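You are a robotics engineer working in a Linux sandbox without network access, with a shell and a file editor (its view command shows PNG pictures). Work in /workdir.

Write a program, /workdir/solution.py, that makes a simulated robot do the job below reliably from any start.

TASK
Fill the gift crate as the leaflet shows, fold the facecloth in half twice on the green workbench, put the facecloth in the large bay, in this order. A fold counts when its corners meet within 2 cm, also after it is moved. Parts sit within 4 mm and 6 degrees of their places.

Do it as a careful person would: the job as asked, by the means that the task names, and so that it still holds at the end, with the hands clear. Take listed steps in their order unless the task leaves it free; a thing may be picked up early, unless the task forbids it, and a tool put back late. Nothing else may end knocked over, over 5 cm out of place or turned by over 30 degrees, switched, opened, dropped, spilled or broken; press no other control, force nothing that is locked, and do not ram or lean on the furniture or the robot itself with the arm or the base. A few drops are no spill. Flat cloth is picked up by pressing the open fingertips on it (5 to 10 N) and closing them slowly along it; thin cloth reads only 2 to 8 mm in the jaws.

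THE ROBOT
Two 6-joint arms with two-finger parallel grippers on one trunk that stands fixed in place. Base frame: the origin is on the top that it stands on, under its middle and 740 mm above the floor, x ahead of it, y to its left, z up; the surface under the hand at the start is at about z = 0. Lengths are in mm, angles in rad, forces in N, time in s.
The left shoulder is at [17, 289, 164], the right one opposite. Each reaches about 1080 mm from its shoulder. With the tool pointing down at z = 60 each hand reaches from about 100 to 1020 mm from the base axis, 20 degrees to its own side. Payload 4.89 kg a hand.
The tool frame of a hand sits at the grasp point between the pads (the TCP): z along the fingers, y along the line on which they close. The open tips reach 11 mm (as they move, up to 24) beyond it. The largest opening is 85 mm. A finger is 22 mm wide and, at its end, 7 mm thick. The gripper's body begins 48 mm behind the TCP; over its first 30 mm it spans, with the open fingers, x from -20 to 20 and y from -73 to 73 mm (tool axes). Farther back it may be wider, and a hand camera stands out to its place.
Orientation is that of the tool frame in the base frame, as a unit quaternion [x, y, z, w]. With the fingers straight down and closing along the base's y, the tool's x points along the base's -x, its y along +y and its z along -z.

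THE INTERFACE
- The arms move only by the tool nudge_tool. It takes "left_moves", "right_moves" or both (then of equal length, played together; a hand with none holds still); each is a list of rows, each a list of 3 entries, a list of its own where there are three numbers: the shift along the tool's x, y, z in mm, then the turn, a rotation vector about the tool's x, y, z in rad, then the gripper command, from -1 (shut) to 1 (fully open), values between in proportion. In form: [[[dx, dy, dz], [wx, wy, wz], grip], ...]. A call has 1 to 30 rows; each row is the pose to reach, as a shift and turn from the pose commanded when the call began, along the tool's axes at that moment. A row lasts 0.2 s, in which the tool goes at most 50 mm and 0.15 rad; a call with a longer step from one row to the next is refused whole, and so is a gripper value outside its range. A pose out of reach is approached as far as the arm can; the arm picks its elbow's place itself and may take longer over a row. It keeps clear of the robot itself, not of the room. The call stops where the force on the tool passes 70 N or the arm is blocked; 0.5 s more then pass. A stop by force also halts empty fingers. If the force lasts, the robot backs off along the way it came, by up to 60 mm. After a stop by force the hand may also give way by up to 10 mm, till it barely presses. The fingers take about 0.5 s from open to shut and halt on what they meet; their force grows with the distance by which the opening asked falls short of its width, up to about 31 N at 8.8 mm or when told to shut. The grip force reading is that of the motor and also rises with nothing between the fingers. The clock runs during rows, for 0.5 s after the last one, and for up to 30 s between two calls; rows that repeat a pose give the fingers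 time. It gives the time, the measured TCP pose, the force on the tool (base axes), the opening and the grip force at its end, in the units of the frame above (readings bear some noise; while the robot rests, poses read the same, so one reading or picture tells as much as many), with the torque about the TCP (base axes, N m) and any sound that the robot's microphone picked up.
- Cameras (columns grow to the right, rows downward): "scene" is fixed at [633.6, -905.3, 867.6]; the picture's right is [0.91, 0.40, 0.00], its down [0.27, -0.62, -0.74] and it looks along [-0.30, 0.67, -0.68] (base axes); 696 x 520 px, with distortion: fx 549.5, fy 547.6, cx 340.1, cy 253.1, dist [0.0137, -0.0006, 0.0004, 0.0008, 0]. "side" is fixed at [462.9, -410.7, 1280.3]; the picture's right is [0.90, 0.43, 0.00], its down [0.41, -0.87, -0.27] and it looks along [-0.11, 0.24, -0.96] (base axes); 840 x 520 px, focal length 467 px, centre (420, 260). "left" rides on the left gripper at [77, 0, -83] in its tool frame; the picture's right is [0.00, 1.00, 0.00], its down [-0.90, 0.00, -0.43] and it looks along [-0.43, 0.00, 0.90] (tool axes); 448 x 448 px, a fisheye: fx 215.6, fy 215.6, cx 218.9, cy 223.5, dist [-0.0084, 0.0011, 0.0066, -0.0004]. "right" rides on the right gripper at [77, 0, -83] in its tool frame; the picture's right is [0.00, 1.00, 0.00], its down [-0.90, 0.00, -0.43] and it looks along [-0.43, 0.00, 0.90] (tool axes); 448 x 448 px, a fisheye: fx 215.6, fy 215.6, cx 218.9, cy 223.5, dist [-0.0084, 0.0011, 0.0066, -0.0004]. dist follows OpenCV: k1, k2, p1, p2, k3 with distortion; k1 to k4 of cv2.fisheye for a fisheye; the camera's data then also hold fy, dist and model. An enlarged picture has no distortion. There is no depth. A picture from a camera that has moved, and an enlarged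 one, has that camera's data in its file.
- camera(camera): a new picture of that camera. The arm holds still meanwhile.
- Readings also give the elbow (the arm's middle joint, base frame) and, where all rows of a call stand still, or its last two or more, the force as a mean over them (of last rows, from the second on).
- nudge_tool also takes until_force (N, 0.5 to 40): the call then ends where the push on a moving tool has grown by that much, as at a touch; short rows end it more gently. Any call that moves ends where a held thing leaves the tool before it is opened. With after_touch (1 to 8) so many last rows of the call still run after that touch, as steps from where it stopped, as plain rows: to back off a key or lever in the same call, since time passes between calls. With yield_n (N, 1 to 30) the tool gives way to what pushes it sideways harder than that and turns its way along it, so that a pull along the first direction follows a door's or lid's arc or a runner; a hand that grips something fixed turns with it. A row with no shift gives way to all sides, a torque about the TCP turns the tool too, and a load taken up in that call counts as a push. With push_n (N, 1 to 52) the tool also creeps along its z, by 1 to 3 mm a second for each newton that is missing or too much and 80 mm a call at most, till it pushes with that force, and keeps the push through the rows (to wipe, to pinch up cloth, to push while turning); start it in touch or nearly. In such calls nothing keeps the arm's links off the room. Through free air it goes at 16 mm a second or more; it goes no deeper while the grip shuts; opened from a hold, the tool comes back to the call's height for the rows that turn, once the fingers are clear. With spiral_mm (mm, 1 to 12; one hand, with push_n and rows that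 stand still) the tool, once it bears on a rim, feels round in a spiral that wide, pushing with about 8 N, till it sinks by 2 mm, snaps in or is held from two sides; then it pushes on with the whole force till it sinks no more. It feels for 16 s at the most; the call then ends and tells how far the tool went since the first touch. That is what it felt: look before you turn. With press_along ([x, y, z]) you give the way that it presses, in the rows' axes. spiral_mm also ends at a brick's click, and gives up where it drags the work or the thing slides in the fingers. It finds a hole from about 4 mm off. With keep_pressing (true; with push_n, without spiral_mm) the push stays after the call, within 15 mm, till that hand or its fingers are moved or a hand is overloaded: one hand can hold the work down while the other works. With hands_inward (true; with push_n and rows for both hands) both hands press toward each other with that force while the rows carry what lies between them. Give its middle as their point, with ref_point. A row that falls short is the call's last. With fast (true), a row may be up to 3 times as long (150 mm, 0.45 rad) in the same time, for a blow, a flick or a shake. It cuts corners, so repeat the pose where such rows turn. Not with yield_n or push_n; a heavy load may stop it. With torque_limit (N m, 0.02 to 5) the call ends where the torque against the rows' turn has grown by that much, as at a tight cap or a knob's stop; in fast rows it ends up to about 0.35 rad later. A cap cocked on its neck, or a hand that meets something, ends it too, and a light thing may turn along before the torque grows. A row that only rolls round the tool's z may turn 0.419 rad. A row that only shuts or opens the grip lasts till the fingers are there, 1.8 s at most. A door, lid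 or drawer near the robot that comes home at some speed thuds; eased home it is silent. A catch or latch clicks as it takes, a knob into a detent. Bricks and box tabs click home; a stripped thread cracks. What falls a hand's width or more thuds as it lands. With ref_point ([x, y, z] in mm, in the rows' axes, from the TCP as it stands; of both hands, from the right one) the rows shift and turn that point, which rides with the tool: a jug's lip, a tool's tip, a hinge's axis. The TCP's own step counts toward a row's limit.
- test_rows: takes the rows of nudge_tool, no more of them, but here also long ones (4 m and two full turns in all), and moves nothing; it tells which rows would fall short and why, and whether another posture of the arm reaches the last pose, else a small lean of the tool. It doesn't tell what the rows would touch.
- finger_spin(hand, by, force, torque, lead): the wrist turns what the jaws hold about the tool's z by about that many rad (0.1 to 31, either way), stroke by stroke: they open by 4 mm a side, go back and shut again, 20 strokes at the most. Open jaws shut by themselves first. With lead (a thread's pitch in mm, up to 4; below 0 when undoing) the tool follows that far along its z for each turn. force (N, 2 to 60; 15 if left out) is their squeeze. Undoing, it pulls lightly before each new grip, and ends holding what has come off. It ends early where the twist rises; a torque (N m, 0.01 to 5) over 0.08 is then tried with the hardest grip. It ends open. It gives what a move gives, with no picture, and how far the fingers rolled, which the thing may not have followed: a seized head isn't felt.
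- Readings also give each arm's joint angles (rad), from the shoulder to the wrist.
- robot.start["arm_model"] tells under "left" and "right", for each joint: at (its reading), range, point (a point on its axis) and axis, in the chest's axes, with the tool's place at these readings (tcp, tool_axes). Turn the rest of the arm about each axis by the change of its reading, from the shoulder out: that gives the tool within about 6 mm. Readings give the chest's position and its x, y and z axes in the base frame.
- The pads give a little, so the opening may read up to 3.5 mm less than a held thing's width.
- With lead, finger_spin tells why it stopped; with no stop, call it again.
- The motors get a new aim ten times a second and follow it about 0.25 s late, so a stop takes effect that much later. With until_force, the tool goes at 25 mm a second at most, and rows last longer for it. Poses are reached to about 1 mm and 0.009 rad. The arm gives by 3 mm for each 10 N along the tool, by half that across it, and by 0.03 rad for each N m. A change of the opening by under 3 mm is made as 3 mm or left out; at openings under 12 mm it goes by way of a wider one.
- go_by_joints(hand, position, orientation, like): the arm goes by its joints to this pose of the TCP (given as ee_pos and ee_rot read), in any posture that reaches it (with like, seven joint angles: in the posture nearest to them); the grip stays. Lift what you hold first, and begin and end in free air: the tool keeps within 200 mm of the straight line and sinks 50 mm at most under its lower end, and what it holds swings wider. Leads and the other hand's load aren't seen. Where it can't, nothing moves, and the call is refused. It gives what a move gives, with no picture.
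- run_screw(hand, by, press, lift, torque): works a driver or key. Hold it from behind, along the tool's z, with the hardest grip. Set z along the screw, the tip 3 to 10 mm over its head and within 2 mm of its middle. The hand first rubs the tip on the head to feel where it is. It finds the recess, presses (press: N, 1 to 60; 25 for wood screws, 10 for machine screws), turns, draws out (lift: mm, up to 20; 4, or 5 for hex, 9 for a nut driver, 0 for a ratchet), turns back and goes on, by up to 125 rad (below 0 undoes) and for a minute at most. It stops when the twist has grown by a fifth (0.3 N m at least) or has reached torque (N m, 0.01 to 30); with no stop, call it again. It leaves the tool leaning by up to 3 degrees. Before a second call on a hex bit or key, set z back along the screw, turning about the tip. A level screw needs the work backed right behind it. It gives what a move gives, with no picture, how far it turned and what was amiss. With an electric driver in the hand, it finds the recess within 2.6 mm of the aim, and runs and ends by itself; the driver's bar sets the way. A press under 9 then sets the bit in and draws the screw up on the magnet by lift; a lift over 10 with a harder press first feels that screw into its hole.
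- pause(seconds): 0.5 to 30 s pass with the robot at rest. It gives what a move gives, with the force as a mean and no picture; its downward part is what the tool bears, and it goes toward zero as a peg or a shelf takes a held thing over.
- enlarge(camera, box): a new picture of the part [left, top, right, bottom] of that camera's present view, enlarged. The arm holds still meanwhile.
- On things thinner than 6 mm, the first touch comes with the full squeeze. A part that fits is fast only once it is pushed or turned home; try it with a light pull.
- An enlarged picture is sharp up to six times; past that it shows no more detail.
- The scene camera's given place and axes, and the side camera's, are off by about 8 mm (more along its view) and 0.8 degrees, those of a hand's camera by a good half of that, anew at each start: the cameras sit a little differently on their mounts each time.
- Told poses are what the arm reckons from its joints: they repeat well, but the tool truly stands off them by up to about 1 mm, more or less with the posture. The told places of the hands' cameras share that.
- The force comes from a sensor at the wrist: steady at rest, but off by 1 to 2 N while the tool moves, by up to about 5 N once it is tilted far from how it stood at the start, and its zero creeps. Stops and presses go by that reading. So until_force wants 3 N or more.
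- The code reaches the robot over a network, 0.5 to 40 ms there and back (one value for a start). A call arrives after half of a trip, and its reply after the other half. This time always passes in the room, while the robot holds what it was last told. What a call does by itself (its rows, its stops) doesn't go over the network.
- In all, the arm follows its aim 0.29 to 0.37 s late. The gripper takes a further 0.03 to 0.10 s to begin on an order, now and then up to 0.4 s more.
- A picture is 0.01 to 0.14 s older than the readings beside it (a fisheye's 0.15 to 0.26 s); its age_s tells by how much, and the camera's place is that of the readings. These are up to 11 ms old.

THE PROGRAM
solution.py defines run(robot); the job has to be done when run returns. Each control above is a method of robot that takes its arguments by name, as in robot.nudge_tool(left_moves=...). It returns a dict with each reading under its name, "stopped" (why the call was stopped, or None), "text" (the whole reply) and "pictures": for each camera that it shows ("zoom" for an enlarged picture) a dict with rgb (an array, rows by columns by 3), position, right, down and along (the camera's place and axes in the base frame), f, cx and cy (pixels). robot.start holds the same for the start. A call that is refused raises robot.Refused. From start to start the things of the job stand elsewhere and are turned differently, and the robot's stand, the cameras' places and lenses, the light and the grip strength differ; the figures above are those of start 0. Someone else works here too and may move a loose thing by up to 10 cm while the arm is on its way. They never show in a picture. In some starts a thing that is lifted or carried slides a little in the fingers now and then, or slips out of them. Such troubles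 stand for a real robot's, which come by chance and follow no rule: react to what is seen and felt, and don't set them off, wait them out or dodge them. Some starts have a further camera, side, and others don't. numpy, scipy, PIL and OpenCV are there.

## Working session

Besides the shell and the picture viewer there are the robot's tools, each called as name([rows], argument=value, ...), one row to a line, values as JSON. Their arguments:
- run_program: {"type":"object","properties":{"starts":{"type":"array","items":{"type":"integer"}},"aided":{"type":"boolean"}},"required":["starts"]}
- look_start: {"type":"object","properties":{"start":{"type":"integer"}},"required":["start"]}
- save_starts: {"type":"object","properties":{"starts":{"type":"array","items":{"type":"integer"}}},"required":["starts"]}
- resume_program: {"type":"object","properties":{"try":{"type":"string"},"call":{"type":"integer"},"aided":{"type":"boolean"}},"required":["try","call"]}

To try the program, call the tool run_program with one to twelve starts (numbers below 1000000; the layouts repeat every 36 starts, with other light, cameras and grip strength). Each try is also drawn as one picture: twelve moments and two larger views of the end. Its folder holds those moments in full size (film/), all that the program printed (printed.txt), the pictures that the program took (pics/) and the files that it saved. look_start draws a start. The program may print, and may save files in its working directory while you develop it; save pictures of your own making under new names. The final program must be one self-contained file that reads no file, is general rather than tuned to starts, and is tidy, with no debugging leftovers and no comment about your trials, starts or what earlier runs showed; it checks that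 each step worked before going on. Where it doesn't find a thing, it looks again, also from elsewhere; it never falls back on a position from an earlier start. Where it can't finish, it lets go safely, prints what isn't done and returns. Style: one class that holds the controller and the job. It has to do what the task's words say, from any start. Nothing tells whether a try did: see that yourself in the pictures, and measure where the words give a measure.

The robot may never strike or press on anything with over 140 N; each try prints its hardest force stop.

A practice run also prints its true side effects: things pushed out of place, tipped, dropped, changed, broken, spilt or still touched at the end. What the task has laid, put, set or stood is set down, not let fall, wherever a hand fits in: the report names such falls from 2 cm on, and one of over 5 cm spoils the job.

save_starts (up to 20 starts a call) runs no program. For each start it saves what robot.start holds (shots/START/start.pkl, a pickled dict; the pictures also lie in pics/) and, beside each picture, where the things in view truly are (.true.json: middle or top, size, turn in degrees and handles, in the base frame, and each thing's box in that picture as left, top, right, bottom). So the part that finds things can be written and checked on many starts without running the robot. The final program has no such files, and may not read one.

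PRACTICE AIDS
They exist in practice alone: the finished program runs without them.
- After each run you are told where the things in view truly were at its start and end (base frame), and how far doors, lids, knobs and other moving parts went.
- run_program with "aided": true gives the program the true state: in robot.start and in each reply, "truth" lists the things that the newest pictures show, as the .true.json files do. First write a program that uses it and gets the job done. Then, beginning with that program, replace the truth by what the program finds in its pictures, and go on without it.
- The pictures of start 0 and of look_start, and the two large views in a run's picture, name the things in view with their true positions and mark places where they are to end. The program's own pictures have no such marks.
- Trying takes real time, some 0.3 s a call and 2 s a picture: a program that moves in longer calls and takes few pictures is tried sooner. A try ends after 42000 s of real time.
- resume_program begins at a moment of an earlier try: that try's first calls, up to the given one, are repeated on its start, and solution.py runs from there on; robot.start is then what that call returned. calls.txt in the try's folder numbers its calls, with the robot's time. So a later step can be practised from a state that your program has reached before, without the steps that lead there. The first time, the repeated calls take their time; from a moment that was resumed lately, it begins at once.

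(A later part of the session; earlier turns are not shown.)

run_program(starts=[0,4,8,9,10,11,12,14,15,17,22,29], aided=true)

```text
start 0: the program ran to its end; ended at 293 s after 153 calls; force stops 0; side effects: none; picture: runs/040_start0/film.png
truly, at the start (base frame, mm): pine gift crate middle [515.0, -50.0, 20.0], turned 90.0 degrees; long divider middle [558.0, -242.0, 26.0], turned -179.0 degrees; short divider middle [599.0, -290.0, 26.0], turned 90.0 degrees; short divider middle [533.0, -290.0, 26.0], turned 90.0 degrees; short divider middle [467.0, -290.0, 26.0], turned 90.0 degrees; short divider middle [401.0, -290.0, 26.0], turned 90.0 degrees; pink serum bottle middle [607.0, -397.0, 50.0], turned -24.0 degrees; teal toner flask middle [308.0, -471.0, 48.0], turned 42.0 degrees; orange sun lotion bottle middle [299.0, -379.0, 43.0], turned -149.0 degrees; purple night cream jar middle [397.0, -500.0, 21.0], turned -3.0 degrees; blue cleanser bottle middle [550.0, -360.0, 47.0], turned 180.0 degrees; facecloth middle [432.0, 234.0, 25.0], its own corners [[378.0, 186.0, 3.0], [482.0, 209.0, 3.0], [506.0, 363.0, 3.0], [335.0, 197.0, 4.0]], 29% lying open; green workbench top [300.0, 30.0, 0.0], turned 90.0 degrees; large bay top [542.0, -50.0, 5.0], turned 90.0 degrees; board of gift parts middle [500.0, -330.0, 8.0], turned 90.0 degrees; gift set leaflet middle [212.0, -105.0, 133.0], turned 80.0 degrees
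truly, at the end (base frame, mm): pine gift crate middle [515.0, -50.0, 20.0], turned 90.0 degrees; long divider middle [558.0, -242.0, 26.0], turned -179.0 degrees; short divider middle [599.0, -290.0, 26.0], turned 90.0 degrees; short divider middle [533.0, -290.0, 26.0], turned 90.0 degrees; short divider middle [467.0, -290.0, 26.0], turned 90.0 degrees; short divider middle [401.0, -290.0, 26.0], turned 90.0 degrees; pink serum bottle middle [607.0, -397.0, 50.0], turned -24.0 degrees; teal toner flask middle [308.0, -471.0, 48.0], turned 42.0 degrees; orange sun lotion bottle middle [299.0, -379.0, 43.0], turned -149.0 degrees; purple night cream jar middle [397.0, -500.0, 21.0], turned -3.0 degrees; blue cleanser bottle middle [550.0, -360.0, 47.0], turned 180.0 degrees; facecloth middle [542.0, -51.0, 18.0], its own corners [[482.0, 37.0, 8.0], [472.0, 2.0, 30.0], [467.0, -4.0, 21.0], [466.0, 20.0, 17.0]], 28% lying open; green workbench top [300.0, 30.0, 0.0], turned 90.0 degrees; large bay top [542.0, -50.0, 5.0], turned 90.0 degrees; gift set leaflet middle [208.0, -106.0, 133.0], turned 81.0 degrees; board of gift parts middle [500.0, -330.0, 8.0], turned 90.0 degrees

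start 4: the program ran to its end; ended at 214 s after 85 calls; force stops 0; side effects: none; picture: runs/040_start4/film.png
truly, at the start (base frame, mm): pine gift crate middle [554.0, 58.0, 20.0], turned 89.0 degrees; long divider middle [550.0, -133.0, 26.0], turned 180.0 degrees; short divider middle [649.0, -190.0, 26.0], turned 90.0 degrees; short divider middle [583.0, -190.0, 26.0], turned 90.0 degrees; short divider middle [517.0, -190.0, 26.0], turned 90.0 degrees; short divider middle [451.0, -190.0, 26.0], turned 90.0 degrees; pink serum bottle middle [519.0, -402.0, 42.0], turned 133.0 degrees; teal toner flask middle [665.0, -301.0, 56.0], turned 161.0 degrees; orange sun lotion bottle middle [649.0, -413.0, 43.0], turned -71.0 degrees; purple night cream jar middle [316.0, -283.0, 28.0], turned 38.0 degrees; blue cleanser bottle middle [600.0, -260.0, 47.0], turned 180.0 degrees; facecloth middle [524.0, 447.0, 25.0], its own corners [[507.0, 374.0, 3.0], [570.0, 452.0, 3.0], [510.0, 599.0, 3.0], [492.0, 371.0, 3.0]], 29% lying open; green workbench top [350.0, 130.0, 0.0], turned 90.0 degrees; large bay top [581.0, 57.0, 5.0], turned 89.0 degrees; board of gift parts middle [550.0, -230.0, 8.0], turned 90.0 degrees; gift set leaflet middle [235.0, 39.0, 133.0], turned 82.0 degrees
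truly, at the end (base frame, mm): pine gift crate middle [554.0, 58.0, 20.0], turned 89.0 degrees; long divider middle [550.0, -133.0, 26.0], turned 180.0 degrees; short divider middle [649.0, -190.0, 26.0], turned 90.0 degrees; short divider middle [583.0, -190.0, 26.0], turned 90.0 degrees; short divider middle [517.0, -190.0, 26.0], turned 90.0 degrees; short divider middle [451.0, -190.0, 26.0], turned 90.0 degrees; pink serum bottle middle [519.0, -402.0, 42.0], turned 133.0 degrees; teal toner flask middle [665.0, -301.0, 56.0], turned 161.0 degrees; orange sun lotion bottle middle [649.0, -413.0, 43.0], turned -71.0 degrees; purple night cream jar middle [316.0, -283.0, 28.0], turned 38.0 degrees; blue cleanser bottle middle [600.0, -260.0, 47.0], turned 180.0 degrees; facecloth middle [340.0, 479.0, 17.0], its own corners [[302.0, 332.0, 17.0], [434.0, 583.0, 16.0], [369.0, 625.0, 3.0], [268.0, 372.0, 3.0]], 26% lying open; green workbench top [350.0, 130.0, 0.0], turned 90.0 degrees; large bay top [581.0, 57.0, 5.0], turned 89.0 degrees; gift set leaflet middle [235.0, 39.0, 133.0], turned 82.0 degrees

start 8: the program ran to its end; ended at 231 s after 113 calls; force stops 0; side effects: face cloth is still touched; picture: runs/040_start8/film.png
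truly, at the start (base frame, mm): pine gift crate middle [563.0, -36.0, 20.0], turned 83.0 degrees; long divider middle [550.0, -233.0, 26.0], turned 180.0 degrees; short divider middle [649.0, -290.0, 26.0], turned 90.0 degrees; short divider middle [583.0, -290.0, 26.0], turned 90.0 degrees; short divider middle [517.0, -290.0, 26.0], turned 90.0 degrees; short divider middle [451.0, -290.0, 26.0], turned 90.0 degrees; pink serum bottle middle [583.0, -492.0, 42.0], turned -23.0 degrees; teal toner flask middle [331.0, -470.0, 48.0], turned 88.0 degrees; orange sun lotion bottle middle [682.0, -504.0, 43.0], turned -155.0 degrees; purple night cream jar middle [719.0, -374.0, 28.0], turned -167.0 degrees; blue cleanser bottle middle [600.0, -360.0, 47.0], turned -180.0 degrees; facecloth middle [465.0, 332.0, 26.0], its own corners [[434.0, 271.0, 3.0], [517.0, 334.0, 3.0], [495.0, 487.0, 3.0], [417.0, 268.0, 3.0]], 30% lying open; green workbench top [350.0, 30.0, 0.0], turned 90.0 degrees; large bay top [590.0, -39.0, 5.0], turned 83.0 degrees; board of gift parts middle [550.0, -330.0, 8.0], turned 90.0 degrees; gift set leaflet middle [212.0, -115.0, 133.0], turned 86.0 degrees
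truly, at the end (base frame, mm): pine gift crate middle [563.0, -36.0, 20.0], turned 83.0 degrees; long divider middle [550.0, -233.0, 26.0], turned 180.0 degrees; short divider middle [649.0, -290.0, 26.0], turned 90.0 degrees; short divider middle [583.0, -290.0, 26.0], turned 90.0 degrees; short divider middle [517.0, -290.0, 26.0], turned 90.0 degrees; short divider middle [451.0, -290.0, 26.0], turned 90.0 degrees; pink serum bottle middle [583.0, -492.0, 42.0], turned -23.0 degrees; teal toner flask middle [331.0, -470.0, 48.0], turned 88.0 degrees; orange sun lotion bottle middle [682.0, -504.0, 43.0], turned -155.0 degrees; purple night cream jar middle [719.0, -374.0, 28.0], turned -167.0 degrees; blue cleanser bottle middle [600.0, -360.0, 47.0], turned -180.0 degrees; facecloth middle [498.0, 302.0, 39.0], its own corners [[592.0, 230.0, 3.0], [572.0, 385.0, 3.0], [516.0, 411.0, 5.0], [585.0, 258.0, 3.0]], 32% lying open; green workbench top [350.0, 30.0, 0.0], turned 90.0 degrees; large bay top [590.0, -39.0, 5.0], turned 83.0 degrees

start 9: the program ran to its end; ended at 355 s after 165 calls; force stops 0; side effects: none; picture: runs/040_start9/film.png
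truly, at the start (base frame, mm): pine gift crate middle [501.0, 2.0, 20.0], turned 93.0 degrees; long divider middle [485.0, -146.0, 13.0], turned 3.0 degrees; short divider middle [601.0, -235.0, 26.0], turned 91.0 degrees; short divider middle [535.0, -235.0, 26.0], turned 91.0 degrees; short divider middle [469.0, -236.0, 26.0], turned 91.0 degrees; short divider middle [403.0, -236.0, 26.0], turned 91.0 degrees; pink serum bottle middle [399.0, -454.0, 42.0], turned -111.0 degrees; teal toner flask middle [269.0, -316.0, 48.0], turned -173.0 degrees; orange sun lotion bottle middle [520.0, -465.0, 43.0], turned 135.0 degrees; purple night cream jar middle [630.0, -435.0, 28.0], turned 115.0 degrees; blue cleanser bottle middle [553.0, -305.0, 47.0], turned -179.0 degrees; facecloth middle [430.0, 373.0, 23.0], its own corners [[376.0, 327.0, 3.0], [478.0, 349.0, 3.0], [503.0, 503.0, 3.0], [316.0, 351.0, 3.0]], 32% lying open; green workbench top [300.0, 80.0, 0.0], turned 90.0 degrees; large bay top [528.0, 4.0, 5.0], turned 93.0 degrees; board of gift parts middle [502.0, -275.0, 8.0], turned 91.0 degrees; gift set leaflet middle [198.0, -50.0, 133.0], turned 93.0 degrees
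truly, at the end (base frame, mm): pine gift crate middle [501.0, 2.0, 20.0], turned 93.0 degrees; long divider middle [485.0, -146.0, 13.0], turned 3.0 degrees; short divider middle [601.0, -235.0, 26.0], turned 91.0 degrees; short divider middle [535.0, -235.0, 26.0], turned 91.0 degrees; short divider middle [469.0, -236.0, 26.0], turned 91.0 degrees; short divider middle [403.0, -236.0, 26.0], turned 91.0 degrees; pink serum bottle middle [399.0, -454.0, 42.0], turned -111.0 degrees; teal toner flask middle [269.0, -316.0, 48.0], turned -173.0 degrees; orange sun lotion bottle middle [520.0, -465.0, 43.0], turned 135.0 degrees; purple night cream jar middle [630.0, -435.0, 28.0], turned 115.0 degrees; blue cleanser bottle middle [553.0, -305.0, 47.0], turned -179.0 degrees; facecloth middle [528.0, -10.0, 18.0], its own corners [[457.0, 49.0, 8.0], [456.0, 69.0, 8.0], [450.0, 41.0, 16.0], [462.0, 2.0, 8.0]], 28% lying open; green workbench top [300.0, 80.0, 0.0], turned 90.0 degrees; large bay top [528.0, 4.0, 5.0], turned 93.0 degrees; board of gift parts middle [502.0, -275.0, 8.0], turned 91.0 degrees

start 10: the program ran to its end; ended at 88 s after 58 calls; force stops 0; side effects: none; picture: runs/040_start10/film.png
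truly, at the start (base frame, mm): pine gift crate middle [568.0, -4.0, 20.0], turned 92.0 degrees; long divider middle [550.0, -183.0, 26.0], turned 180.0 degrees; short divider middle [649.0, -240.0, 26.0], turned 90.0 degrees; short divider middle [583.0, -240.0, 26.0], turned 90.0 degrees; short divider middle [517.0, -240.0, 26.0], turned 90.0 degrees; short divider middle [451.0, -240.0, 26.0], turned 90.0 degrees; pink serum bottle middle [309.0, -291.0, 42.0], turned -103.0 degrees; teal toner flask middle [353.0, -440.0, 48.0], turned -94.0 degrees; orange sun lotion bottle middle [530.0, -466.0, 20.0], turned 177.0 degrees; purple night cream jar middle [456.0, -443.0, 21.0], turned -1.0 degrees; blue cleanser bottle middle [600.0, -310.0, 47.0], turned 180.0 degrees; facecloth middle [581.0, 328.0, 23.0], its own corners [[520.0, 277.0, 3.0], [619.0, 304.0, 3.0], [641.0, 460.0, 3.0], [464.0, 312.0, 3.0]], 31% lying open; green workbench top [350.0, 80.0, 0.0], turned 90.0 degrees; large bay top [595.0, -3.0, 5.0], turned 92.0 degrees; board of gift parts middle [550.0, -280.0, 8.0], turned 90.0 degrees; gift set leaflet middle [227.0, -20.0, 133.0], turned 71.0 degrees
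truly, at the end (base frame, mm): pine gift crate middle [568.0, -4.0, 20.0], turned 92.0 degrees; long divider middle [550.0, -183.0, 26.0], turned 180.0 degrees; short divider middle [649.0, -240.0, 26.0], turned 90.0 degrees; short divider middle [583.0, -240.0, 26.0], turned 90.0 degrees; short divider middle [517.0, -240.0, 26.0], turned 90.0 degrees; short divider middle [451.0, -240.0, 26.0], turned 90.0 degrees; pink serum bottle middle [309.0, -291.0, 42.0], turned -103.0 degrees; teal toner flask middle [353.0, -440.0, 48.0], turned -94.0 degrees; orange sun lotion bottle middle [530.0, -466.0, 20.0], turned 177.0 degrees; purple night cream jar middle [456.0, -443.0, 21.0], turned -1.0 degrees; blue cleanser bottle middle [600.0, -310.0, 47.0], turned 180.0 degrees; facecloth middle [581.0, 328.0, 23.0], its own corners [[520.0, 277.0, 3.0], [619.0, 304.0, 3.0], [641.0, 460.0, 3.0], [464.0, 312.0, 3.0]], 31% lying open; green workbench top [350.0, 80.0, 0.0], turned 90.0 degrees; large bay top [595.0, -3.0, 5.0], turned 92.0 degrees; board of gift parts middle [550.0, -280.0, 8.0], turned 90.0 degrees

start 11: the program ran to its end; ended at 455 s after 189 calls; force stops 0; side effects: none; picture: runs/040_start11/film.png
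truly, at the start (base frame, mm): pine gift crate middle [510.0, -93.0, 20.0], turned 95.0 degrees; long divider middle [500.0, -283.0, 26.0], turned 180.0 degrees; short divider middle [599.0, -340.0, 26.0], turned 90.0 degrees; short divider middle [533.0, -340.0, 26.0], turned 90.0 degrees; short divider middle [467.0, -340.0, 26.0], turned 90.0 degrees; short divider middle [401.0, -340.0, 26.0], turned 90.0 degrees; pink serum bottle middle [658.0, -358.0, 42.0], turned -135.0 degrees; teal toner flask middle [465.0, -574.0, 20.0], turned 0.0 degrees; orange sun lotion bottle middle [287.0, -401.0, 20.0], turned -86.0 degrees; purple night cream jar middle [374.0, -485.0, 36.0], turned 116.0 degrees; blue cleanser bottle middle [550.0, -410.0, 47.0], turned -180.0 degrees; facecloth middle [451.0, 310.0, 26.0], its own corners [[427.0, 243.0, 3.0], [502.0, 316.0, 3.0], [451.0, 466.0, 3.0], [414.0, 241.0, 3.0]], 28% lying open; green workbench top [300.0, -20.0, 0.0], turned 90.0 degrees; large bay top [537.0, -91.0, 5.0], turned 95.0 degrees; board of gift parts middle [500.0, -380.0, 8.0], turned 90.0 degrees; gift set leaflet middle [188.0, -118.0, 133.0], turned 96.0 degrees
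truly, at the end (base frame, mm): pine gift crate middle [510.0, -93.0, 20.0], turned 95.0 degrees; long divider middle [500.0, -283.0, 26.0], turned 180.0 degrees; short divider middle [599.0, -340.0, 26.0], turned 90.0 degrees; short divider middle [533.0, -340.0, 26.0], turned 90.0 degrees; short divider middle [467.0, -340.0, 26.0], turned 90.0 degrees; short divider middle [401.0, -340.0, 26.0], turned 90.0 degrees; pink serum bottle middle [658.0, -358.0, 42.0], turned -135.0 degrees; teal toner flask middle [465.0, -574.0, 20.0], turned 0.0 degrees; orange sun lotion bottle middle [287.0, -401.0, 20.0], turned -86.0 degrees; purple night cream jar middle [374.0, -485.0, 36.0], turned 116.0 degrees; blue cleanser bottle middle [550.0, -410.0, 47.0], turned -180.0 degrees; facecloth middle [340.0, 281.0, 13.0], its own corners [[259.0, 170.0, 3.0], [466.0, 291.0, 14.0], [318.0, 470.0, 5.0], [316.0, 187.0, 3.0]], 46% lying open; green workbench top [300.0, -20.0, 0.0], turned 90.0 degrees; large bay top [537.0, -91.0, 5.0], turned 95.0 degrees; gift set leaflet middle [188.0, -118.0, 133.0], turned 96.0 degrees

start 12: the program ran to its end; ended at 394 s after 200 calls; force stops 0; side effects: none; picture: runs/040_start12/film.png
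truly, at the start (base frame, mm): pine gift crate middle [494.0, -37.0, 20.0], turned 90.0 degrees; long divider middle [666.0, -150.0, 18.0], turned 87.0 degrees; short divider middle [599.0, -290.0, 26.0], turned 90.0 degrees; short divider middle [533.0, -290.0, 26.0], turned 90.0 degrees; short divider middle [467.0, -290.0, 26.0], turned 90.0 degrees; short divider middle [401.0, -290.0, 26.0], turned 90.0 degrees; pink serum bottle middle [271.0, -334.0, 42.0], turned -158.0 degrees; teal toner flask middle [483.0, -362.0, 56.0], turned -149.0 degrees; orange sun lotion bottle middle [497.0, -503.0, 43.0], turned 52.0 degrees; purple night cream jar middle [222.0, -421.0, 28.0], turned -55.0 degrees; blue cleanser bottle middle [550.0, -360.0, 47.0], turned -180.0 degrees; facecloth middle [453.0, 342.0, 25.0], its own corners [[407.0, 288.0, 3.0], [499.0, 324.0, 3.0], [508.0, 479.0, 3.0], [377.0, 290.0, 3.0]], 28% lying open; green workbench top [300.0, 30.0, 0.0], turned 90.0 degrees; large bay top [521.0, -37.0, 5.0], turned 90.0 degrees; board of gift parts middle [500.0, -330.0, 8.0], turned 90.0 degrees; gift set leaflet middle [197.0, -71.0, 133.0], turned 88.0 degrees
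truly, at the end (base frame, mm): pine gift crate middle [494.0, -37.0, 20.0], turned 90.0 degrees; long divider middle [666.0, -150.0, 18.0], turned 87.0 degrees; short divider middle [599.0, -290.0, 26.0], turned 90.0 degrees; short divider middle [533.0, -290.0, 26.0], turned 90.0 degrees; short divider middle [467.0, -290.0, 26.0], turned 90.0 degrees; short divider middle [401.0, -290.0, 26.0], turned 90.0 degrees; pink serum bottle middle [271.0, -334.0, 42.0], turned -158.0 degrees; teal toner flask middle [483.0, -362.0, 56.0], turned -149.0 degrees; orange sun lotion bottle middle [497.0, -503.0, 43.0], turned 52.0 degrees; purple night cream jar middle [222.0, -421.0, 28.0], turned -55.0 degrees; blue cleanser bottle middle [550.0, -360.0, 47.0], turned -180.0 degrees; facecloth middle [532.0, -41.0, 18.0], its own corners [[482.0, 32.0, 8.0], [446.0, 29.0, 16.0], [456.0, 23.0, 12.0], [462.0, 19.0, 8.0]], 28% lying open; green workbench top [300.0, 30.0, 0.0], turned 90.0 degrees; large bay top [521.0, -37.0, 5.0], turned 90.0 degrees; board of gift parts middle [500.0, -330.0, 8.0], turned 90.0 degrees

start 14: the program ran to its end; ended at 272 s after 129 calls; force stops 0; side effects: none; picture: runs/040_start14/film.png
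truly, at the start (base frame, mm): pine gift crate middle [510.0, -41.0, 20.0], turned 91.0 degrees; long divider middle [500.0, -233.0, 26.0], turned 180.0 degrees; short divider middle [599.0, -290.0, 26.0], turned 90.0 degrees; short divider middle [533.0, -290.0, 26.0], turned 90.0 degrees; short divider middle [467.0, -290.0, 26.0], turned 90.0 degrees; short divider middle [401.0, -290.0, 26.0], turned 90.0 degrees; pink serum bottle middle [357.0, -459.0, 42.0], turned 162.0 degrees; teal toner flask middle [662.0, -292.0, 48.0], turned 54.0 degrees; orange sun lotion bottle middle [681.0, -428.0, 43.0], turned -166.0 degrees; purple night cream jar middle [333.0, -268.0, 28.0], turned -8.0 degrees; blue cleanser bottle middle [550.0, -360.0, 47.0], turned -180.0 degrees; facecloth middle [395.0, 276.0, 26.0], its own corners [[366.0, 212.0, 3.0], [447.0, 270.0, 3.0], [424.0, 430.0, 3.0], [349.0, 212.0, 3.0]], 29% lying open; green workbench top [300.0, 30.0, 0.0], turned 90.0 degrees; large bay top [537.0, -41.0, 5.0], turned 91.0 degrees; board of gift parts middle [500.0, -330.0, 8.0], turned 90.0 degrees; gift set leaflet middle [190.0, -69.0, 133.0], turned 88.0 degrees
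truly, at the end (base frame, mm): pine gift crate middle [510.0, -41.0, 20.0], turned 91.0 degrees; long divider middle [500.0, -233.0, 26.0], turned 180.0 degrees; short divider middle [599.0, -290.0, 26.0], turned 90.0 degrees; short divider middle [533.0, -290.0, 26.0], turned 90.0 degrees; short divider middle [467.0, -290.0, 26.0], turned 90.0 degrees; short divider middle [401.0, -290.0, 26.0], turned 90.0 degrees; pink serum bottle middle [357.0, -459.0, 42.0], turned 162.0 degrees; teal toner flask middle [662.0, -292.0, 48.0], turned 54.0 degrees; orange sun lotion bottle middle [681.0, -428.0, 43.0], turned -166.0 degrees; purple night cream jar middle [333.0, -268.0, 28.0], turned -8.0 degrees; blue cleanser bottle middle [550.0, -360.0, 47.0], turned -180.0 degrees; facecloth middle [469.0, 285.0, 7.0], its own corners [[564.0, 166.0, 11.0], [476.0, 450.0, 8.0], [532.0, 436.0, 3.0], [558.0, 139.0, 3.0]], 53% lying open; green workbench top [300.0, 30.0, 0.0], turned 90.0 degrees; large bay top [537.0, -41.0, 5.0], turned 91.0 degrees; gift set leaflet middle [190.0, -69.0, 133.0], turned 88.0 degrees

start 15: the program ran to its end; ended at 345 s after 153 calls; force stops 0; side effects: none; picture: runs/040_start15/film.png
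truly, at the start (base frame, mm): pine gift crate middle [551.0, 16.0, 20.0], turned 92.0 degrees; long divider middle [550.0, -183.0, 26.0], turned 180.0 degrees; short divider middle [649.0, -240.0, 26.0], turned 90.0 degrees; short divider middle [583.0, -240.0, 26.0], turned 90.0 degrees; short divider middle [517.0, -240.0, 26.0], turned 90.0 degrees; short divider middle [451.0, -240.0, 26.0], turned 90.0 degrees; pink serum bottle middle [557.0, -443.0, 42.0], turned 45.0 degrees; teal toner flask middle [419.0, -471.0, 48.0], turned 79.0 degrees; orange sun lotion bottle middle [315.0, -308.0, 43.0], turned -101.0 degrees; purple night cream jar middle [382.0, -261.0, 28.0], turned -169.0 degrees; blue cleanser bottle middle [600.0, -310.0, 47.0], turned 180.0 degrees; facecloth middle [507.0, 291.0, 24.0], its own corners [[455.0, 239.0, 3.0], [558.0, 268.0, 3.0], [578.0, 422.0, 3.0], [415.0, 248.0, 4.0]], 29% lying open; green workbench top [350.0, 80.0, 0.0], turned 90.0 degrees; large bay top [578.0, 17.0, 5.0], turned 92.0 degrees; board of gift parts middle [550.0, -280.0, 8.0], turned 90.0 degrees; gift set leaflet middle [222.0, -44.0, 133.0], turned 96.0 degrees
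truly, at the end (base frame, mm): pine gift crate middle [551.0, 16.0, 20.0], turned 92.0 degrees; long divider middle [550.0, -183.0, 26.0], turned 180.0 degrees; short divider middle [649.0, -240.0, 26.0], turned 90.0 degrees; short divider middle [583.0, -240.0, 26.0], turned 90.0 degrees; short divider middle [517.0, -240.0, 26.0], turned 90.0 degrees; short divider middle [451.0, -240.0, 26.0], turned 90.0 degrees; pink serum bottle middle [557.0, -443.0, 42.0], turned 45.0 degrees; teal toner flask middle [419.0, -471.0, 48.0], turned 79.0 degrees; orange sun lotion bottle middle [315.0, -308.0, 43.0], turned -101.0 degrees; purple night cream jar middle [382.0, -261.0, 28.0], turned -169.0 degrees; blue cleanser bottle middle [600.0, -310.0, 47.0], turned 180.0 degrees; facecloth middle [538.0, 364.0, 7.0], its own corners [[629.0, 229.0, 9.0], [585.0, 518.0, 12.0], [568.0, 522.0, 3.0], [629.0, 230.0, 3.0]], 49% lying open; green workbench top [350.0, 80.0, 0.0], turned 90.0 degrees; large bay top [578.0, 17.0, 5.0], turned 92.0 degrees

start 17: the program ran to its end; ended at 314 s after 156 calls; force stops 0; side effects: none; picture: runs/040_start17/film.png
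truly, at the start (base frame, mm): pine gift crate middle [562.0, -142.0, 20.0], turned 87.0 degrees; long divider middle [476.0, -608.0, 18.0], turned 162.0 degrees; short divider middle [649.0, -390.0, 26.0], turned 90.0 degrees; short divider middle [583.0, -390.0, 26.0], turned 90.0 degrees; short divider middle [517.0, -390.0, 26.0], turned 90.0 degrees; short divider middle [451.0, -390.0, 26.0], turned 90.0 degrees; pink serum bottle middle [319.0, -455.0, 42.0], turned 150.0 degrees; teal toner flask middle [669.0, -625.0, 48.0], turned -161.0 degrees; orange sun lotion bottle middle [658.0, -450.0, 51.0], turned -174.0 degrees; purple night cream jar middle [500.0, -460.0, 36.0], turned 180.0 degrees; blue cleanser bottle middle [600.0, -460.0, 47.0], turned 180.0 degrees; facecloth middle [530.0, 206.0, 24.0], its own corners [[522.0, 131.0, 3.0], [588.0, 218.0, 3.0], [510.0, 361.0, 3.0], [496.0, 124.0, 3.0]], 30% lying open; green workbench top [350.0, -70.0, 0.0], turned 90.0 degrees; large bay top [589.0, -143.0, 5.0], turned 87.0 degrees; board of gift parts middle [550.0, -430.0, 8.0], turned 90.0 degrees; gift set leaflet middle [268.0, -194.0, 133.0], turned 93.0 degrees
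truly, at the end (base frame, mm): pine gift crate middle [562.0, -142.0, 20.0], turned 87.0 degrees; long divider middle [476.0, -608.0, 18.0], turned 162.0 degrees; short divider middle [649.0, -390.0, 26.0], turned 90.0 degrees; short divider middle [583.0, -390.0, 26.0], turned 90.0 degrees; short divider middle [517.0, -390.0, 26.0], turned 90.0 degrees; short divider middle [451.0, -390.0, 26.0], turned 90.0 degrees; pink serum bottle middle [319.0, -455.0, 42.0], turned 150.0 degrees; teal toner flask middle [669.0, -625.0, 48.0], turned -161.0 degrees; orange sun lotion bottle middle [658.0, -450.0, 51.0], turned -174.0 degrees; purple night cream jar middle [500.0, -460.0, 36.0], turned 180.0 degrees; blue cleanser bottle middle [600.0, -460.0, 47.0], turned 180.0 degrees; facecloth middle [590.0, -152.0, 19.0], its own corners [[533.0, -81.0, 9.0], [524.0, -70.0, 18.0], [497.0, -106.0, 9.0], [527.0, -87.0, 11.0]], 28% lying open; green workbench top [350.0, -70.0, 0.0], turned 90.0 degrees; large bay top [589.0, -143.0, 5.0], turned 87.0 degrees; gift set leaflet middle [268.0, -194.0, 133.0], turned 93.0 degrees; board of gift parts middle [550.0, -430.0, 8.0], turned 90.0 degrees

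start 22: the program ran to its end; ended at 249 s after 122 calls; force stops 0; side effects: face cloth is still touched; picture: runs/040_start22/film.png
truly, at the start (base frame, mm): pine gift crate middle [540.0, -60.0, 20.0], turned 90.0 degrees; long divider middle [550.0, -233.0, 26.0], turned 180.0 degrees; short divider middle [649.0, -290.0, 26.0], turned 90.0 degrees; short divider middle [583.0, -290.0, 26.0], turned 90.0 degrees; short divider middle [517.0, -290.0, 26.0], turned 90.0 degrees; short divider middle [451.0, -290.0, 26.0], turned 90.0 degrees; pink serum bottle middle [374.0, -372.0, 42.0], turned -8.0 degrees; teal toner flask middle [532.0, -525.0, 48.0], turned 14.0 degrees; orange sun lotion bottle middle [637.0, -492.0, 43.0], turned -173.0 degrees; purple night cream jar middle [361.0, -504.0, 28.0], turned 62.0 degrees; blue cleanser bottle middle [600.0, -360.0, 47.0], turned -180.0 degrees; facecloth middle [436.0, 255.0, 26.0], its own corners [[393.0, 203.0, 5.0], [486.0, 247.0, 3.0], [484.0, 405.0, 3.0], [382.0, 199.0, 3.0]], 28% lying open; green workbench top [350.0, 30.0, 0.0], turned 90.0 degrees; large bay top [567.0, -60.0, 5.0], turned 90.0 degrees; board of gift parts middle [550.0, -330.0, 8.0], turned 90.0 degrees; gift set leaflet middle [223.0, -109.0, 133.0], turned 83.0 degrees
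truly, at the end (base frame, mm): pine gift crate middle [540.0, -60.0, 20.0], turned 90.0 degrees; long divider middle [550.0, -233.0, 26.0], turned 180.0 degrees; short divider middle [649.0, -290.0, 26.0], turned 90.0 degrees; short divider middle [583.0, -290.0, 26.0], turned 90.0 degrees; short divider middle [517.0, -290.0, 26.0], turned 90.0 degrees; short divider middle [451.0, -290.0, 26.0], turned 90.0 degrees; pink serum bottle middle [374.0, -372.0, 42.0], turned -8.0 degrees; teal toner flask middle [532.0, -525.0, 48.0], turned 14.0 degrees; orange sun lotion bottle middle [637.0, -492.0, 43.0], turned -173.0 degrees; purple night cream jar middle [361.0, -504.0, 28.0], turned 62.0 degrees; blue cleanser bottle middle [600.0, -360.0, 47.0], turned -180.0 degrees; facecloth middle [520.0, 297.0, 41.0], its own corners [[600.0, 221.0, 8.0], [593.0, 374.0, 10.0], [588.0, 376.0, 3.0], [598.0, 224.0, 3.0]], 28% lying open; green workbench top [350.0, 30.0, 0.0], turned 90.0 degrees; large bay top [567.0, -60.0, 5.0], turned 90.0 degrees

start 29: the program ran to its end; ended at 422 s after 206 calls; force stops 0; side effects: none; picture: runs/040_start29/film.png
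truly, at the start (base frame, mm): pine gift crate middle [556.0, -88.0, 20.0], turned 84.0 degrees; long divider middle [550.0, -283.0, 26.0], turned 180.0 degrees; short divider middle [649.0, -340.0, 26.0], turned 90.0 degrees; short divider middle [583.0, -340.0, 26.0], turned 90.0 degrees; short divider middle [517.0, -340.0, 26.0], turned 90.0 degrees; short divider middle [451.0, -340.0, 26.0], turned 90.0 degrees; pink serum bottle middle [374.0, -519.0, 42.0], turned -11.0 degrees; teal toner flask middle [589.0, -569.0, 20.0], turned 4.0 degrees; orange sun lotion bottle middle [653.0, -568.0, 43.0], turned 71.0 degrees; purple night cream jar middle [395.0, -373.0, 32.0], turned 30.0 degrees; blue cleanser bottle middle [600.0, -410.0, 47.0], turned -180.0 degrees; facecloth middle [565.0, 250.0, 25.0], its own corners [[554.0, 180.0, 3.0], [614.0, 262.0, 3.0], [563.0, 403.0, 3.0], [536.0, 177.0, 3.0]], 29% lying open; green workbench top [350.0, -20.0, 0.0], turned 90.0 degrees; large bay top [583.0, -91.0, 5.0], turned 84.0 degrees; board of gift parts middle [550.0, -380.0, 8.0], turned 90.0 degrees; gift set leaflet middle [221.0, -127.0, 133.0], turned 96.0 degrees
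truly, at the end (base frame, mm): pine gift crate middle [556.0, -88.0, 20.0], turned 84.0 degrees; long divider middle [550.0, -283.0, 26.0], turned 180.0 degrees; short divider middle [649.0, -340.0, 26.0], turned 90.0 degrees; short divider middle [583.0, -340.0, 26.0], turned 90.0 degrees; short divider middle [517.0, -340.0, 26.0], turned 90.0 degrees; short divider middle [451.0, -340.0, 26.0], turned 90.0 degrees; pink serum bottle middle [374.0, -519.0, 42.0], turned -11.0 degrees; teal toner flask middle [589.0, -569.0, 20.0], turned 4.0 degrees; orange sun lotion bottle middle [653.0, -568.0, 43.0], turned 71.0 degrees; purple night cream jar middle [395.0, -373.0, 32.0], turned 30.0 degrees; blue cleanser bottle middle [600.0, -410.0, 47.0], turned -180.0 degrees; facecloth middle [579.0, -98.0, 17.0], its own corners [[520.0, -12.0, 9.0], [523.0, -5.0, 14.0], [520.0, -32.0, 14.0], [511.0, -79.0, 8.0]], 29% lying open; green workbench top [350.0, -20.0, 0.0], turned 90.0 degrees; large bay top [583.0, -91.0, 5.0], turned 84.0 degrees; board of gift parts middle [550.0, -380.0, 8.0], turned 90.0 degrees
```

```bash
cd /workdir; python3 tools/sum.py 040; grep -h -B3 "Error" runs/040_start10/log.txt | tail -8; grep -h "PRINT\|STOP" runs/040_start{8,22,11,4}/log.txt | cut -c1-200 | head -20
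```

```text
0: push2:7 0.28 !LEAFLET MOVED [212.0, -105.0, 133.0] [210.0, -104.0, 133.0] 0.77 0.96 !LEAFLET MOVED [210.0, -104.0, 133.0] [209.0, -106.0, 133.0] 
   T-B (7,0) (14,2) [] !LEAFLET MOVED [209.0, -106.0, 133.0] [208.0, -106.0, 133.0] | hang 11,9,2 | hang 1,-8,-22 | packet (5,-13) (5,-33) (-1,-25) MAX 34 [146 141 159 128] | bay (15,-17) (14,-41) (9,-35) MAX 43 [154 124 148 148] t293.1
4: push2:14 0.28 !PRINT the hands cannot both reach the facecloth 0.28 0.28 0.77 !PRINT the arms were stopped: it cannot get there !RuntimeError: the arms were stopped: it cannot get there !RuntimeError: the arms were stopped: it cannot get there t213.8
8: push2:22 0.29 0.79 0.95 !LEAFLET MOVED [212.0, -115.0, 133.0] [211.0, -115.0, 133.0] 
   T-B (52,22) (-4,22) [129 290 161 292] !RuntimeError: the arms were stopped: it cannot get there t231.1
9: push2:14 0.3 !PRINT the fingers do not hold the facecloth 0.33 0.68 0.95 
   T-B (4,-16) (40,-14) [297 159 294 148] | hang 23,-5,-8 | hang 18,-13,-31 | packet (21,-50) (-1,-19) (-11,10) MAX 68 [144 139 152 145] | bay (-2,-47) (7,-7) (0,20) MAX 67 [141 129 159 134] t355.3
10: push2:22,gap2:78 0.31 !PRINT the hands cannot both reach the facecloth 0.31 !PRINT the hands cannot both reach the facecloth 0.31 !PRINT the hands cannot both reach the facecloth 0.31 !PRINT the hands cannot both reach the facecloth 0.31 !PRINT the hands cannot both reach the facecloth 0.31 !PRINT the hands cannot both reach the facecloth 0.31 !PRINT the hands cannot both reach the facecloth !RuntimeError: not flat t87.5
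11: push2:14,gap2:78 0.28 0.68 !PRINT the arms were stopped: it cannot get there 0.3 0.29 0.39 0.49 0.42 !RuntimeError: not flat t454.6
12: push2:7,gap2:78 0.28 0.7 0.88 0.9 0.98 
   T-B (8,3) (6,2) [295 138 294 143] | hang 6,5,-2 | hang 0,-9,-29 | packet (14,-8) (21,-6) (9,2) MAX 22 [138 150 143 154] | bay (20,-12) (26,-8) (36,-2) MAX 36 [141 158 145 155] t394.4
14: push2:22 0.28 0.79 0.89 0.94 
   T-B (-52,-24) (11,-25) [133 268 165 295] !RuntimeError: the facecloth does not lie as it did t271.8
15: push2:14 0.29 0.79 0.81 0.89 0.97 
   T-B (15,7) (0,0) [129 290 140 293] !RuntimeError: the facecloth does not lie as it did t344.5
17: push2:14,gap2:78 0.3 0.83 0.97 
   T-B (10,4) (8,4) [299 141 297 145] | hang 2,23,2 | hang 2,18,-16 | packet (6,-10) (26,-31) (0,1) MAX 42 [146 144 137 142] | bay (5,-6) (34,-27) (9,10) MAX 45 [138 151 142 147] t314.1
22: push2:22,gap2:78 0.27 0.75 0.96 
   T-B (6,3) (1,1) [297 134 293 141] !RuntimeError: the arms were stopped: it cannot get there t249.5
29: push2:7 0.28 0.63 0.89 0.92 0.94 
   T-B (8,-16) (37,-17) [155 292 139 299] | hang 30,-8,-1 | hang 27,-16,-24 | packet (32,-60) (-1,-16) (-2,9) MAX 78 [159 139 151 141] | bay (2,-67) (-1,-19) (-2,7) MAX 74 [155 132 158 137] t422.1
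    Q, r = s.flatten(); s.snaps = True
           ~~~~~~~~~^^
  File "solution.py", line 1972, in flatten
    raise RuntimeError('not flat')
RuntimeError: not flat
 STOP 37  the force on the tool changed by as much as was a [485.6, 436.2, 25.2, 0.0, 0.0, 0.31] [-0.3, -0.3, 2.4]
 STOP 38  the force on the tool changed by as much as was a [437.7, 292.2, 50.9, 0.15, 0.03, 1.82] [-0.3, 0.1, 4.9]
 STOP 42  the force on the tool changed by as much as was a [656.5, 398.4, 302.6, -0.15, 0.03, 1.37] [-0.2, -2.7, -0.1]
 STOP 55  the force on the tool changed by as much as was a [533.5, 362.4, 25.4, -0.0, 0.0, -1.92] [-0.4, -0.1, 2.4]
 STOP 56  the force on the tool changed by as much as was a [437.9, 149.7, 25.0, -0.0, -0.0, 0.91] [-0.3, -0.9, 2.7]
 STOP 63  the force on the tool changed by as much as was a [289.8, 468.6, 302.7, -0.01, 0.0, -1.77] [-0.9, -3.6, -0.3]
 STOP 82  the force on the tool changed by as much as was a [467.1, 429.4, 21.9, 0.0, -0.0, -1.75] [-1.2, -0.2, 2.7]
 STOP 83  the force on the tool changed by as much as was a [435.9, 189.7, 21.2, 0.0, -0.0, 1.39] [-1.3, 0.2, 3.5]
 STOP 109  the force on the tool changed by as much as was a [554.1, 304.4, 26.0, -0.03, 0.3, 0.1] [-0.8, 0.0, 2.8]
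 STOP 110  the force on the tool changed by as much as was a [444.7, 290.1, 27.5, 0.05, -0.45, 0.1] [-0.1, 1.5, 4.2]
 STOP 46  the force on the tool changed by as much as was a [465.6, 353.5, 25.1, -0.0, 0.0, 0.24] [-0.2, -1.1, 2.4]
 STOP 47  the force on the tool changed by as much as was a [404.1, 220.1, 50.9, 0.15, 0.01, 1.72] [-0.4, -0.6, 4.9]
 STOP 51  the force on the tool changed by as much as was a [694.0, 345.4, 301.6, -0.14, 0.06, 1.17] [-0.5, -1.3, 0.0]
 STOP 64  the force on the tool changed by as much as was a [557.2, 341.3, 24.9, 0.0, 0.0, -2.09] [-1.3, -0.3, 2.9]
 STOP 65  the force on the tool changed by as much as was a [428.2, 137.4, 25.0, 0.0, -0.0, 1.02] [0.4, 0.6, 2.6]
 STOP 72  the force on the tool changed by as much as was a [354.6, 503.1, 303.7, 0.0, 0.0, -1.97] [-0.9, -2.5, -0.1]
 STOP 91  the force on the tool changed by as much as was a [532.4, 428.0, 22.0, 0.01, 0.0, -2.02] [-0.9, -0.4, 2.7]
 STOP 92  the force on the tool changed by as much as was a [432.2, 206.3, 22.0, 0.0, -0.0, 1.13] [0.2, 0.5, 2.5]
 STOP 118  the force on the tool changed by as much as was a [569.3, 292.8, 22.9, 0.01, 0.29, -0.04] [-1.7, 0.2, 2.7]
 STOP 119  the force on the tool changed by as much as was a [465.3, 300.4, 22.7, -0.02, -0.45, -0.04] [-0.5, 0.6, 4.6]
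```

```bash
cd /workdir
grep -n "STAGE" runs/040_start12/log.txt | tr '\n' ' '; grep -c "^CLOTH" runs/040_start12/log.txt; for s in 0 9 12 29 8; do echo S$s; sed -n '/STAGE fold1/,/STAGE fold2/p' runs/040_start$s/log.txt | grep "^CLOTH snap\|shut\|REPORT\|CLOTH see" | sed 's/CLOTH snap //; s/v[0-9]* call [0-9]* t [0-9.]* //' | cut -c1-210; done 2>&1 | head -64
```

```text
15:STAGE spread 29:STAGE spread 49:STAGE spread 69:STAGE spread 89:STAGE flat 90:STAGE fold1 113:STAGE strip 116:STAGE fold2 139:STAGE packet 142:STAGE away 162:STAGE bay 52
S0
REPORT ends [[671.24, 391.98, 0.0], [400.1, 509.34, 0.0]] [[671.37, 387.98, 0.0], [399.72, 507.71, 0.0]]
REPORT ends [[293.04, 236.09, 0.0], [551.0, 125.22, 0.0]] [[293.92, 235.09, 0.0], [554.38, 123.85, 0.0]]
 shut [527.0, 425.6, 27.3, 0.0, -0.0, -1.97] 7.1 [-2.1, -1.4, 7.1] [434.0, 202.1, 28.2, 0.0, -0.01, 1.17] 7.5 [0.6, 0.7, 7.9]
pinch [[535,130,3],[649,406,6],[429,496,3],[326,220,9]] 0.82 23.0
lead [[492,150,3],[600,427,3],[471,474,3],[378,197,3]] 0.49 105.0
lead [[449,173,41],[555,441,39],[533,449,38],[428,192,48]] 0.13 178.0
lead [[629,149,49],[627,443,53],[617,442,47],[606,150,56]] 0.11 182.0
lead [[588,146,3],[598,442,9],[588,442,3],[574,150,3]] 0.21 111.0
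lead [[588,147,7],[584,444,12],[576,444,4],[574,150,3]] 0.44 34.0
open [[590,146,7],[585,443,12],[577,443,4],[576,149,3]] 0.48 37.0
CLOTH see [[590,146,7],[585,443,12],[577,443,4],[576,149,3]] 0.49 25.0
S9
REPORT ends [[646.5, 477.42, 0.0], [362.21, 547.68, 0.0]] [[648.62, 475.79, 0.0], [360.96, 545.93, 0.0]]
REPORT ends [[299.52, 258.87, 0.0], [556.08, 197.81, 0.0]] [[306.15, 257.49, 0.0], [561.96, 196.44, 0.0]]
 shut [500.0, 488.0, 27.4, 0.0, -0.0, -1.83] 4.8 [-0.8, -1.3, 6.6] [440.3, 251.1, 27.7, -0.0, 0.0, 1.3] 6.0 [-1.5, -1.3, 6.8]
pinch [[564,199,3],[622,490,6],[392,537,3],[334,247,3]] 0.82 31.0
lead [[524,214,3],[570,506,3],[433,521,3],[389,229,3]] 0.49 112.0
lead [[451,230,23],[519,517,40],[499,509,39],[436,221,55]] 0.11 183.0
lead [[689,301,44],[527,546,62],[505,517,49],[685,288,63]] 0.17 187.0
lead [[670,290,3],[494,525,3],[479,499,3],[644,259,3]] 0.28 120.0
lead [[667,290,3],[481,522,11],[486,506,3],[642,255,4]] 0.5 47.0
open [[667,290,3],[481,522,11],[486,506,3],[642,255,4]] 0.53 37.0
CLOTH see [[667,290,3],[481,522,11],[486,506,3],[642,255,4]] 0.55 17.0
S12
REPORT ends [[622.86, 429.08, 0.0], [343.05, 486.72, 0.0]] [[622.11, 427.33, 0.0], [341.8, 487.97, 0.0]]
REPORT ends [[283.18, 197.09, 0.0], [573.66, 139.82, 0.0]] [[284.93, 199.84, 0.0], [579.53, 141.44, 0.0]]
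 shut [478.6, 434.2, 27.8, 0.0, -0.0, -1.75] 7.2 [-0.4, 0.2, 7.6] [437.2, 195.2, 27.0, 0.0, 0.0, 1.38] 7.2 [0.8, -0.3, 7.7]
pinch [[548,144,4],[600,437,8],[364,482,3],[317,189,11]] 0.83 18.0
lead [[500,154,3],[548,445,5],[410,471,3],[368,180,9]] 0.5 101.0
lead [[444,163,40],[494,449,37],[474,459,38],[417,173,40]] 0.09 173.0
lead [[631,169,50],[579,457,51],[557,457,45],[610,167,48]] 0.1 177.0
lead [[604,163,8],[546,452,11],[534,455,3],[595,163,3]] 0.24 108.0
lead [[594,165,10],[529,452,14],[520,454,3],[587,166,3]] 0.43 35.0
open [[594,165,10],[529,452,14],[520,454,3],[587,166,3]] 0.47 35.0
CLOTH see [[594,165,10],[529,452,14],[520,454,3],[587,166,3]] 0.5 28.0
S29
REPORT ends [[625.82, 372.62, 0.0], [342.01, 436.66, 0.0]] [[622.82, 371.62, 0.0], [339.76, 436.91, 0.0]]
REPORT ends [[280.2, 149.15, 0.0], [533.11, 93.33, 0.0]] [[279.95, 147.9, 0.0], [542.11, 100.33, 0.0]]
 shut [475.8, 381.1, 28.4, -0.0, -0.01, -1.83] 7.6 [1.8, -0.2, 7.5] [417.6, 147.7, 28.3, 0.01, 0.0, 1.31] 5.3 [-1.0, 2.1, 6.6]
pinch [[511,108,3],[599,385,5],[367,431,3],[310,141,3]] 0.81 30.0
lead [[496,110,3],[548,401,3],[411,415,3],[359,125,3]] 0.5 112.0
lead [[413,130,24],[495,409,38],[476,398,37],[402,114,53]] 0.1 183.0
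lead [[623,133,47],[577,421,48],[556,404,44],[624,118,65]] 0.13 189.0
lead [[614,133,3],[542,419,8],[536,403,3],[575,109,3]] 0.28 118.0
lead [[606,135,3],[532,421,8],[527,404,3],[573,110,3]] 0.5 43.0
open [[606,135,3],[533,422,8],[528,404,3],[573,110,3]] 0.54 38.0
CLOTH see [[606,135,3],[533,422,8],[528,404,3],[573,110,3]] 0.55 22.0
S8
REPORT ends [[605.53, 421.29, 0.0], [342.9, 483.75, 0.0]] [[601.78, 421.54, 0.0], [339.9, 483.75, 0.0]]
REPORT ends [[278.94, 195.48, 0.0], [565.28, 137.0, 0.0]] [[285.56, 194.11, 0.0], [577.15, 137.62, 0.0]]
 shut [467.3, 429.4, 28.0, 0.0, -0.0, -1.75] 10.8 [-1.3, -0.5, 8.1] [435.8, 190.1, 27.5, 0.0, 0.0, 1.39] 7.2 [-0.8, 0.0, 6.4]
pinch [[542,135,3],[606,426,6],[368,476,3],[311,186,3]] 0.84 19.0
lead [[492,137,3],[570,423,6],[419,468,3],[361,178,3]] 0.52 104.0
lead [[418,150,45],[505,428,15],[461,462,58],[415,172,38]] 0.12 175.0
lead [[631,170,60],[587,459,27],[557,477,66],[605,187,49]] 0.12 180.0
lead [[603,166,3],[574,458,5],[512,469,3],[575,182,3]] 0.28 113.0
lead [[585,161,4],[557,457,6],[500,468,5],[585,184,3]] 0.48 39.0
open [[585,161,4],[557,456,6],[501,468,5],[585,184,3]] 0.51 37.0
CLOTH see [[585,161,4],[557,456,6],[501,468,5],[585,184,3]] 0.54 28.0
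```

```bash
cd /workdir; python3 tools/sum.py 040_start0 v | tail -22; python3 tools/sum.py 040_start12 v | tail -22; cd tools; rm -f ../view/a.png; grep -c "^CLOTH s" ../runs/040_start0/log.txt; python3 sn.py 5 330 040_start0:-16:100
```

```text
0: push2:7 0.28 !LEAFLET MOVED [212.0, -105.0, 133.0] [210.0, -104.0, 133.0] 0.77 0.96 !LEAFLET MOVED [210.0, -104.0, 133.0] [209.0, -106.0, 133.0] 
   T-B (7,0) (14,2) [] !LEAFLET MOVED [209.0, -106.0, 133.0] [208.0, -106.0, 133.0] | hang 11,9,2 | hang 1,-8,-22 | packet (5,-13) (5,-33) (-1,-25) MAX 34 [146 141 159 128] 
      pinch (14,-4) (114,211) (107,215) z[ 7  3  4 12] 
      lead (14,-7) (86,124) (79,129) z[7 3 3 9] 
      lead (24,1) (49,14) (47,27) z[44 33 35 42] 
      lead (20,-12) (24,-31) (48,-24) z[48 47 56 70] 
      lead (28,-12) (30,-33) (27,-24) z[ 3 14 17 27] 
      lead (5,-14) (6,-34) (0,-25) z[ 3 11 16 24] 
      open (6,-13) (6,-34) (0,-25) z[ 3 11 15 24] 
    | bay (15,-17) (14,-41) (9,-35) MAX 43 [154 124 148 148] 
      jaws (11,-11) (20,-29) (12,-25) z[ 3 12 15 24] 
      lead (11,-10) (20,-28) (14,-23) z[ 3  9 14 20] 
      lead (32,-3) (33,-24) (45,-23) z[ 74  82  89 100] 
      lead (33,0) (36,-23) (46,-21) z[10 22 29 42] 
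      lead (21,-15) (22,-39) (18,-37) z[ 8 15 20 27] 
      lead (17,-16) (16,-41) (12,-38) z[ 8 16 21 29] 
      open (16,-17) (15,-41) (12,-37) z[ 8 16 21 30] 
    t293.1
12: push2:7,gap2:78 0.28 0.7 0.88 0.9 0.98 
   T-B (8,3) (6,2) [295 138 294 143] | hang 6,5,-2 | hang 0,-9,-29 | packet (14,-8) (21,-6) (9,2) MAX 22 [138 150 143 154] 
      pinch (6,-2) (104,211) (97,209) z[ 9  3  3 15] 
      lead (8,0) (63,127) (60,130) z[ 8  3  3 11] 
      lead (17,16) (27,24) (33,46) z[36 30 31 38] 
      lead (22,-6) (33,-7) (50,1) z[39 39 48 68] 
      lead (13,-6) (21,-5) (14,5) z[ 3  3  6 17] 
      lead (14,-8) (21,-6) (9,2) z[ 3  8 14 24] 
      open (14,-8) (21,-6) (9,2) z[ 3  8 14 24] 
    | bay (20,-12) (26,-8) (36,-2) MAX 36 [141 158 145 155] 
      jaws (16,-4) (21,-2) (5,4) z[ 3  8 13 24] 
      lead (16,-4) (25,-2) (17,5) z[ 3  4  7 19] 
      lead (16,-15) (23,-10) (34,-3) z[90 80 79 97] 
      lead (16,-14) (22,-11) (32,-4) z[29 21 21 40] 
      lead (20,-14) (27,-10) (38,-3) z[ 8  8 12 15] 
      lead (20,-13) (27,-9) (36,-1) z[ 8  8 12 16] 
      open (20,-12) (27,-8) (39,-1) z[ 8  8 12 14] 
    t394.4
33
```

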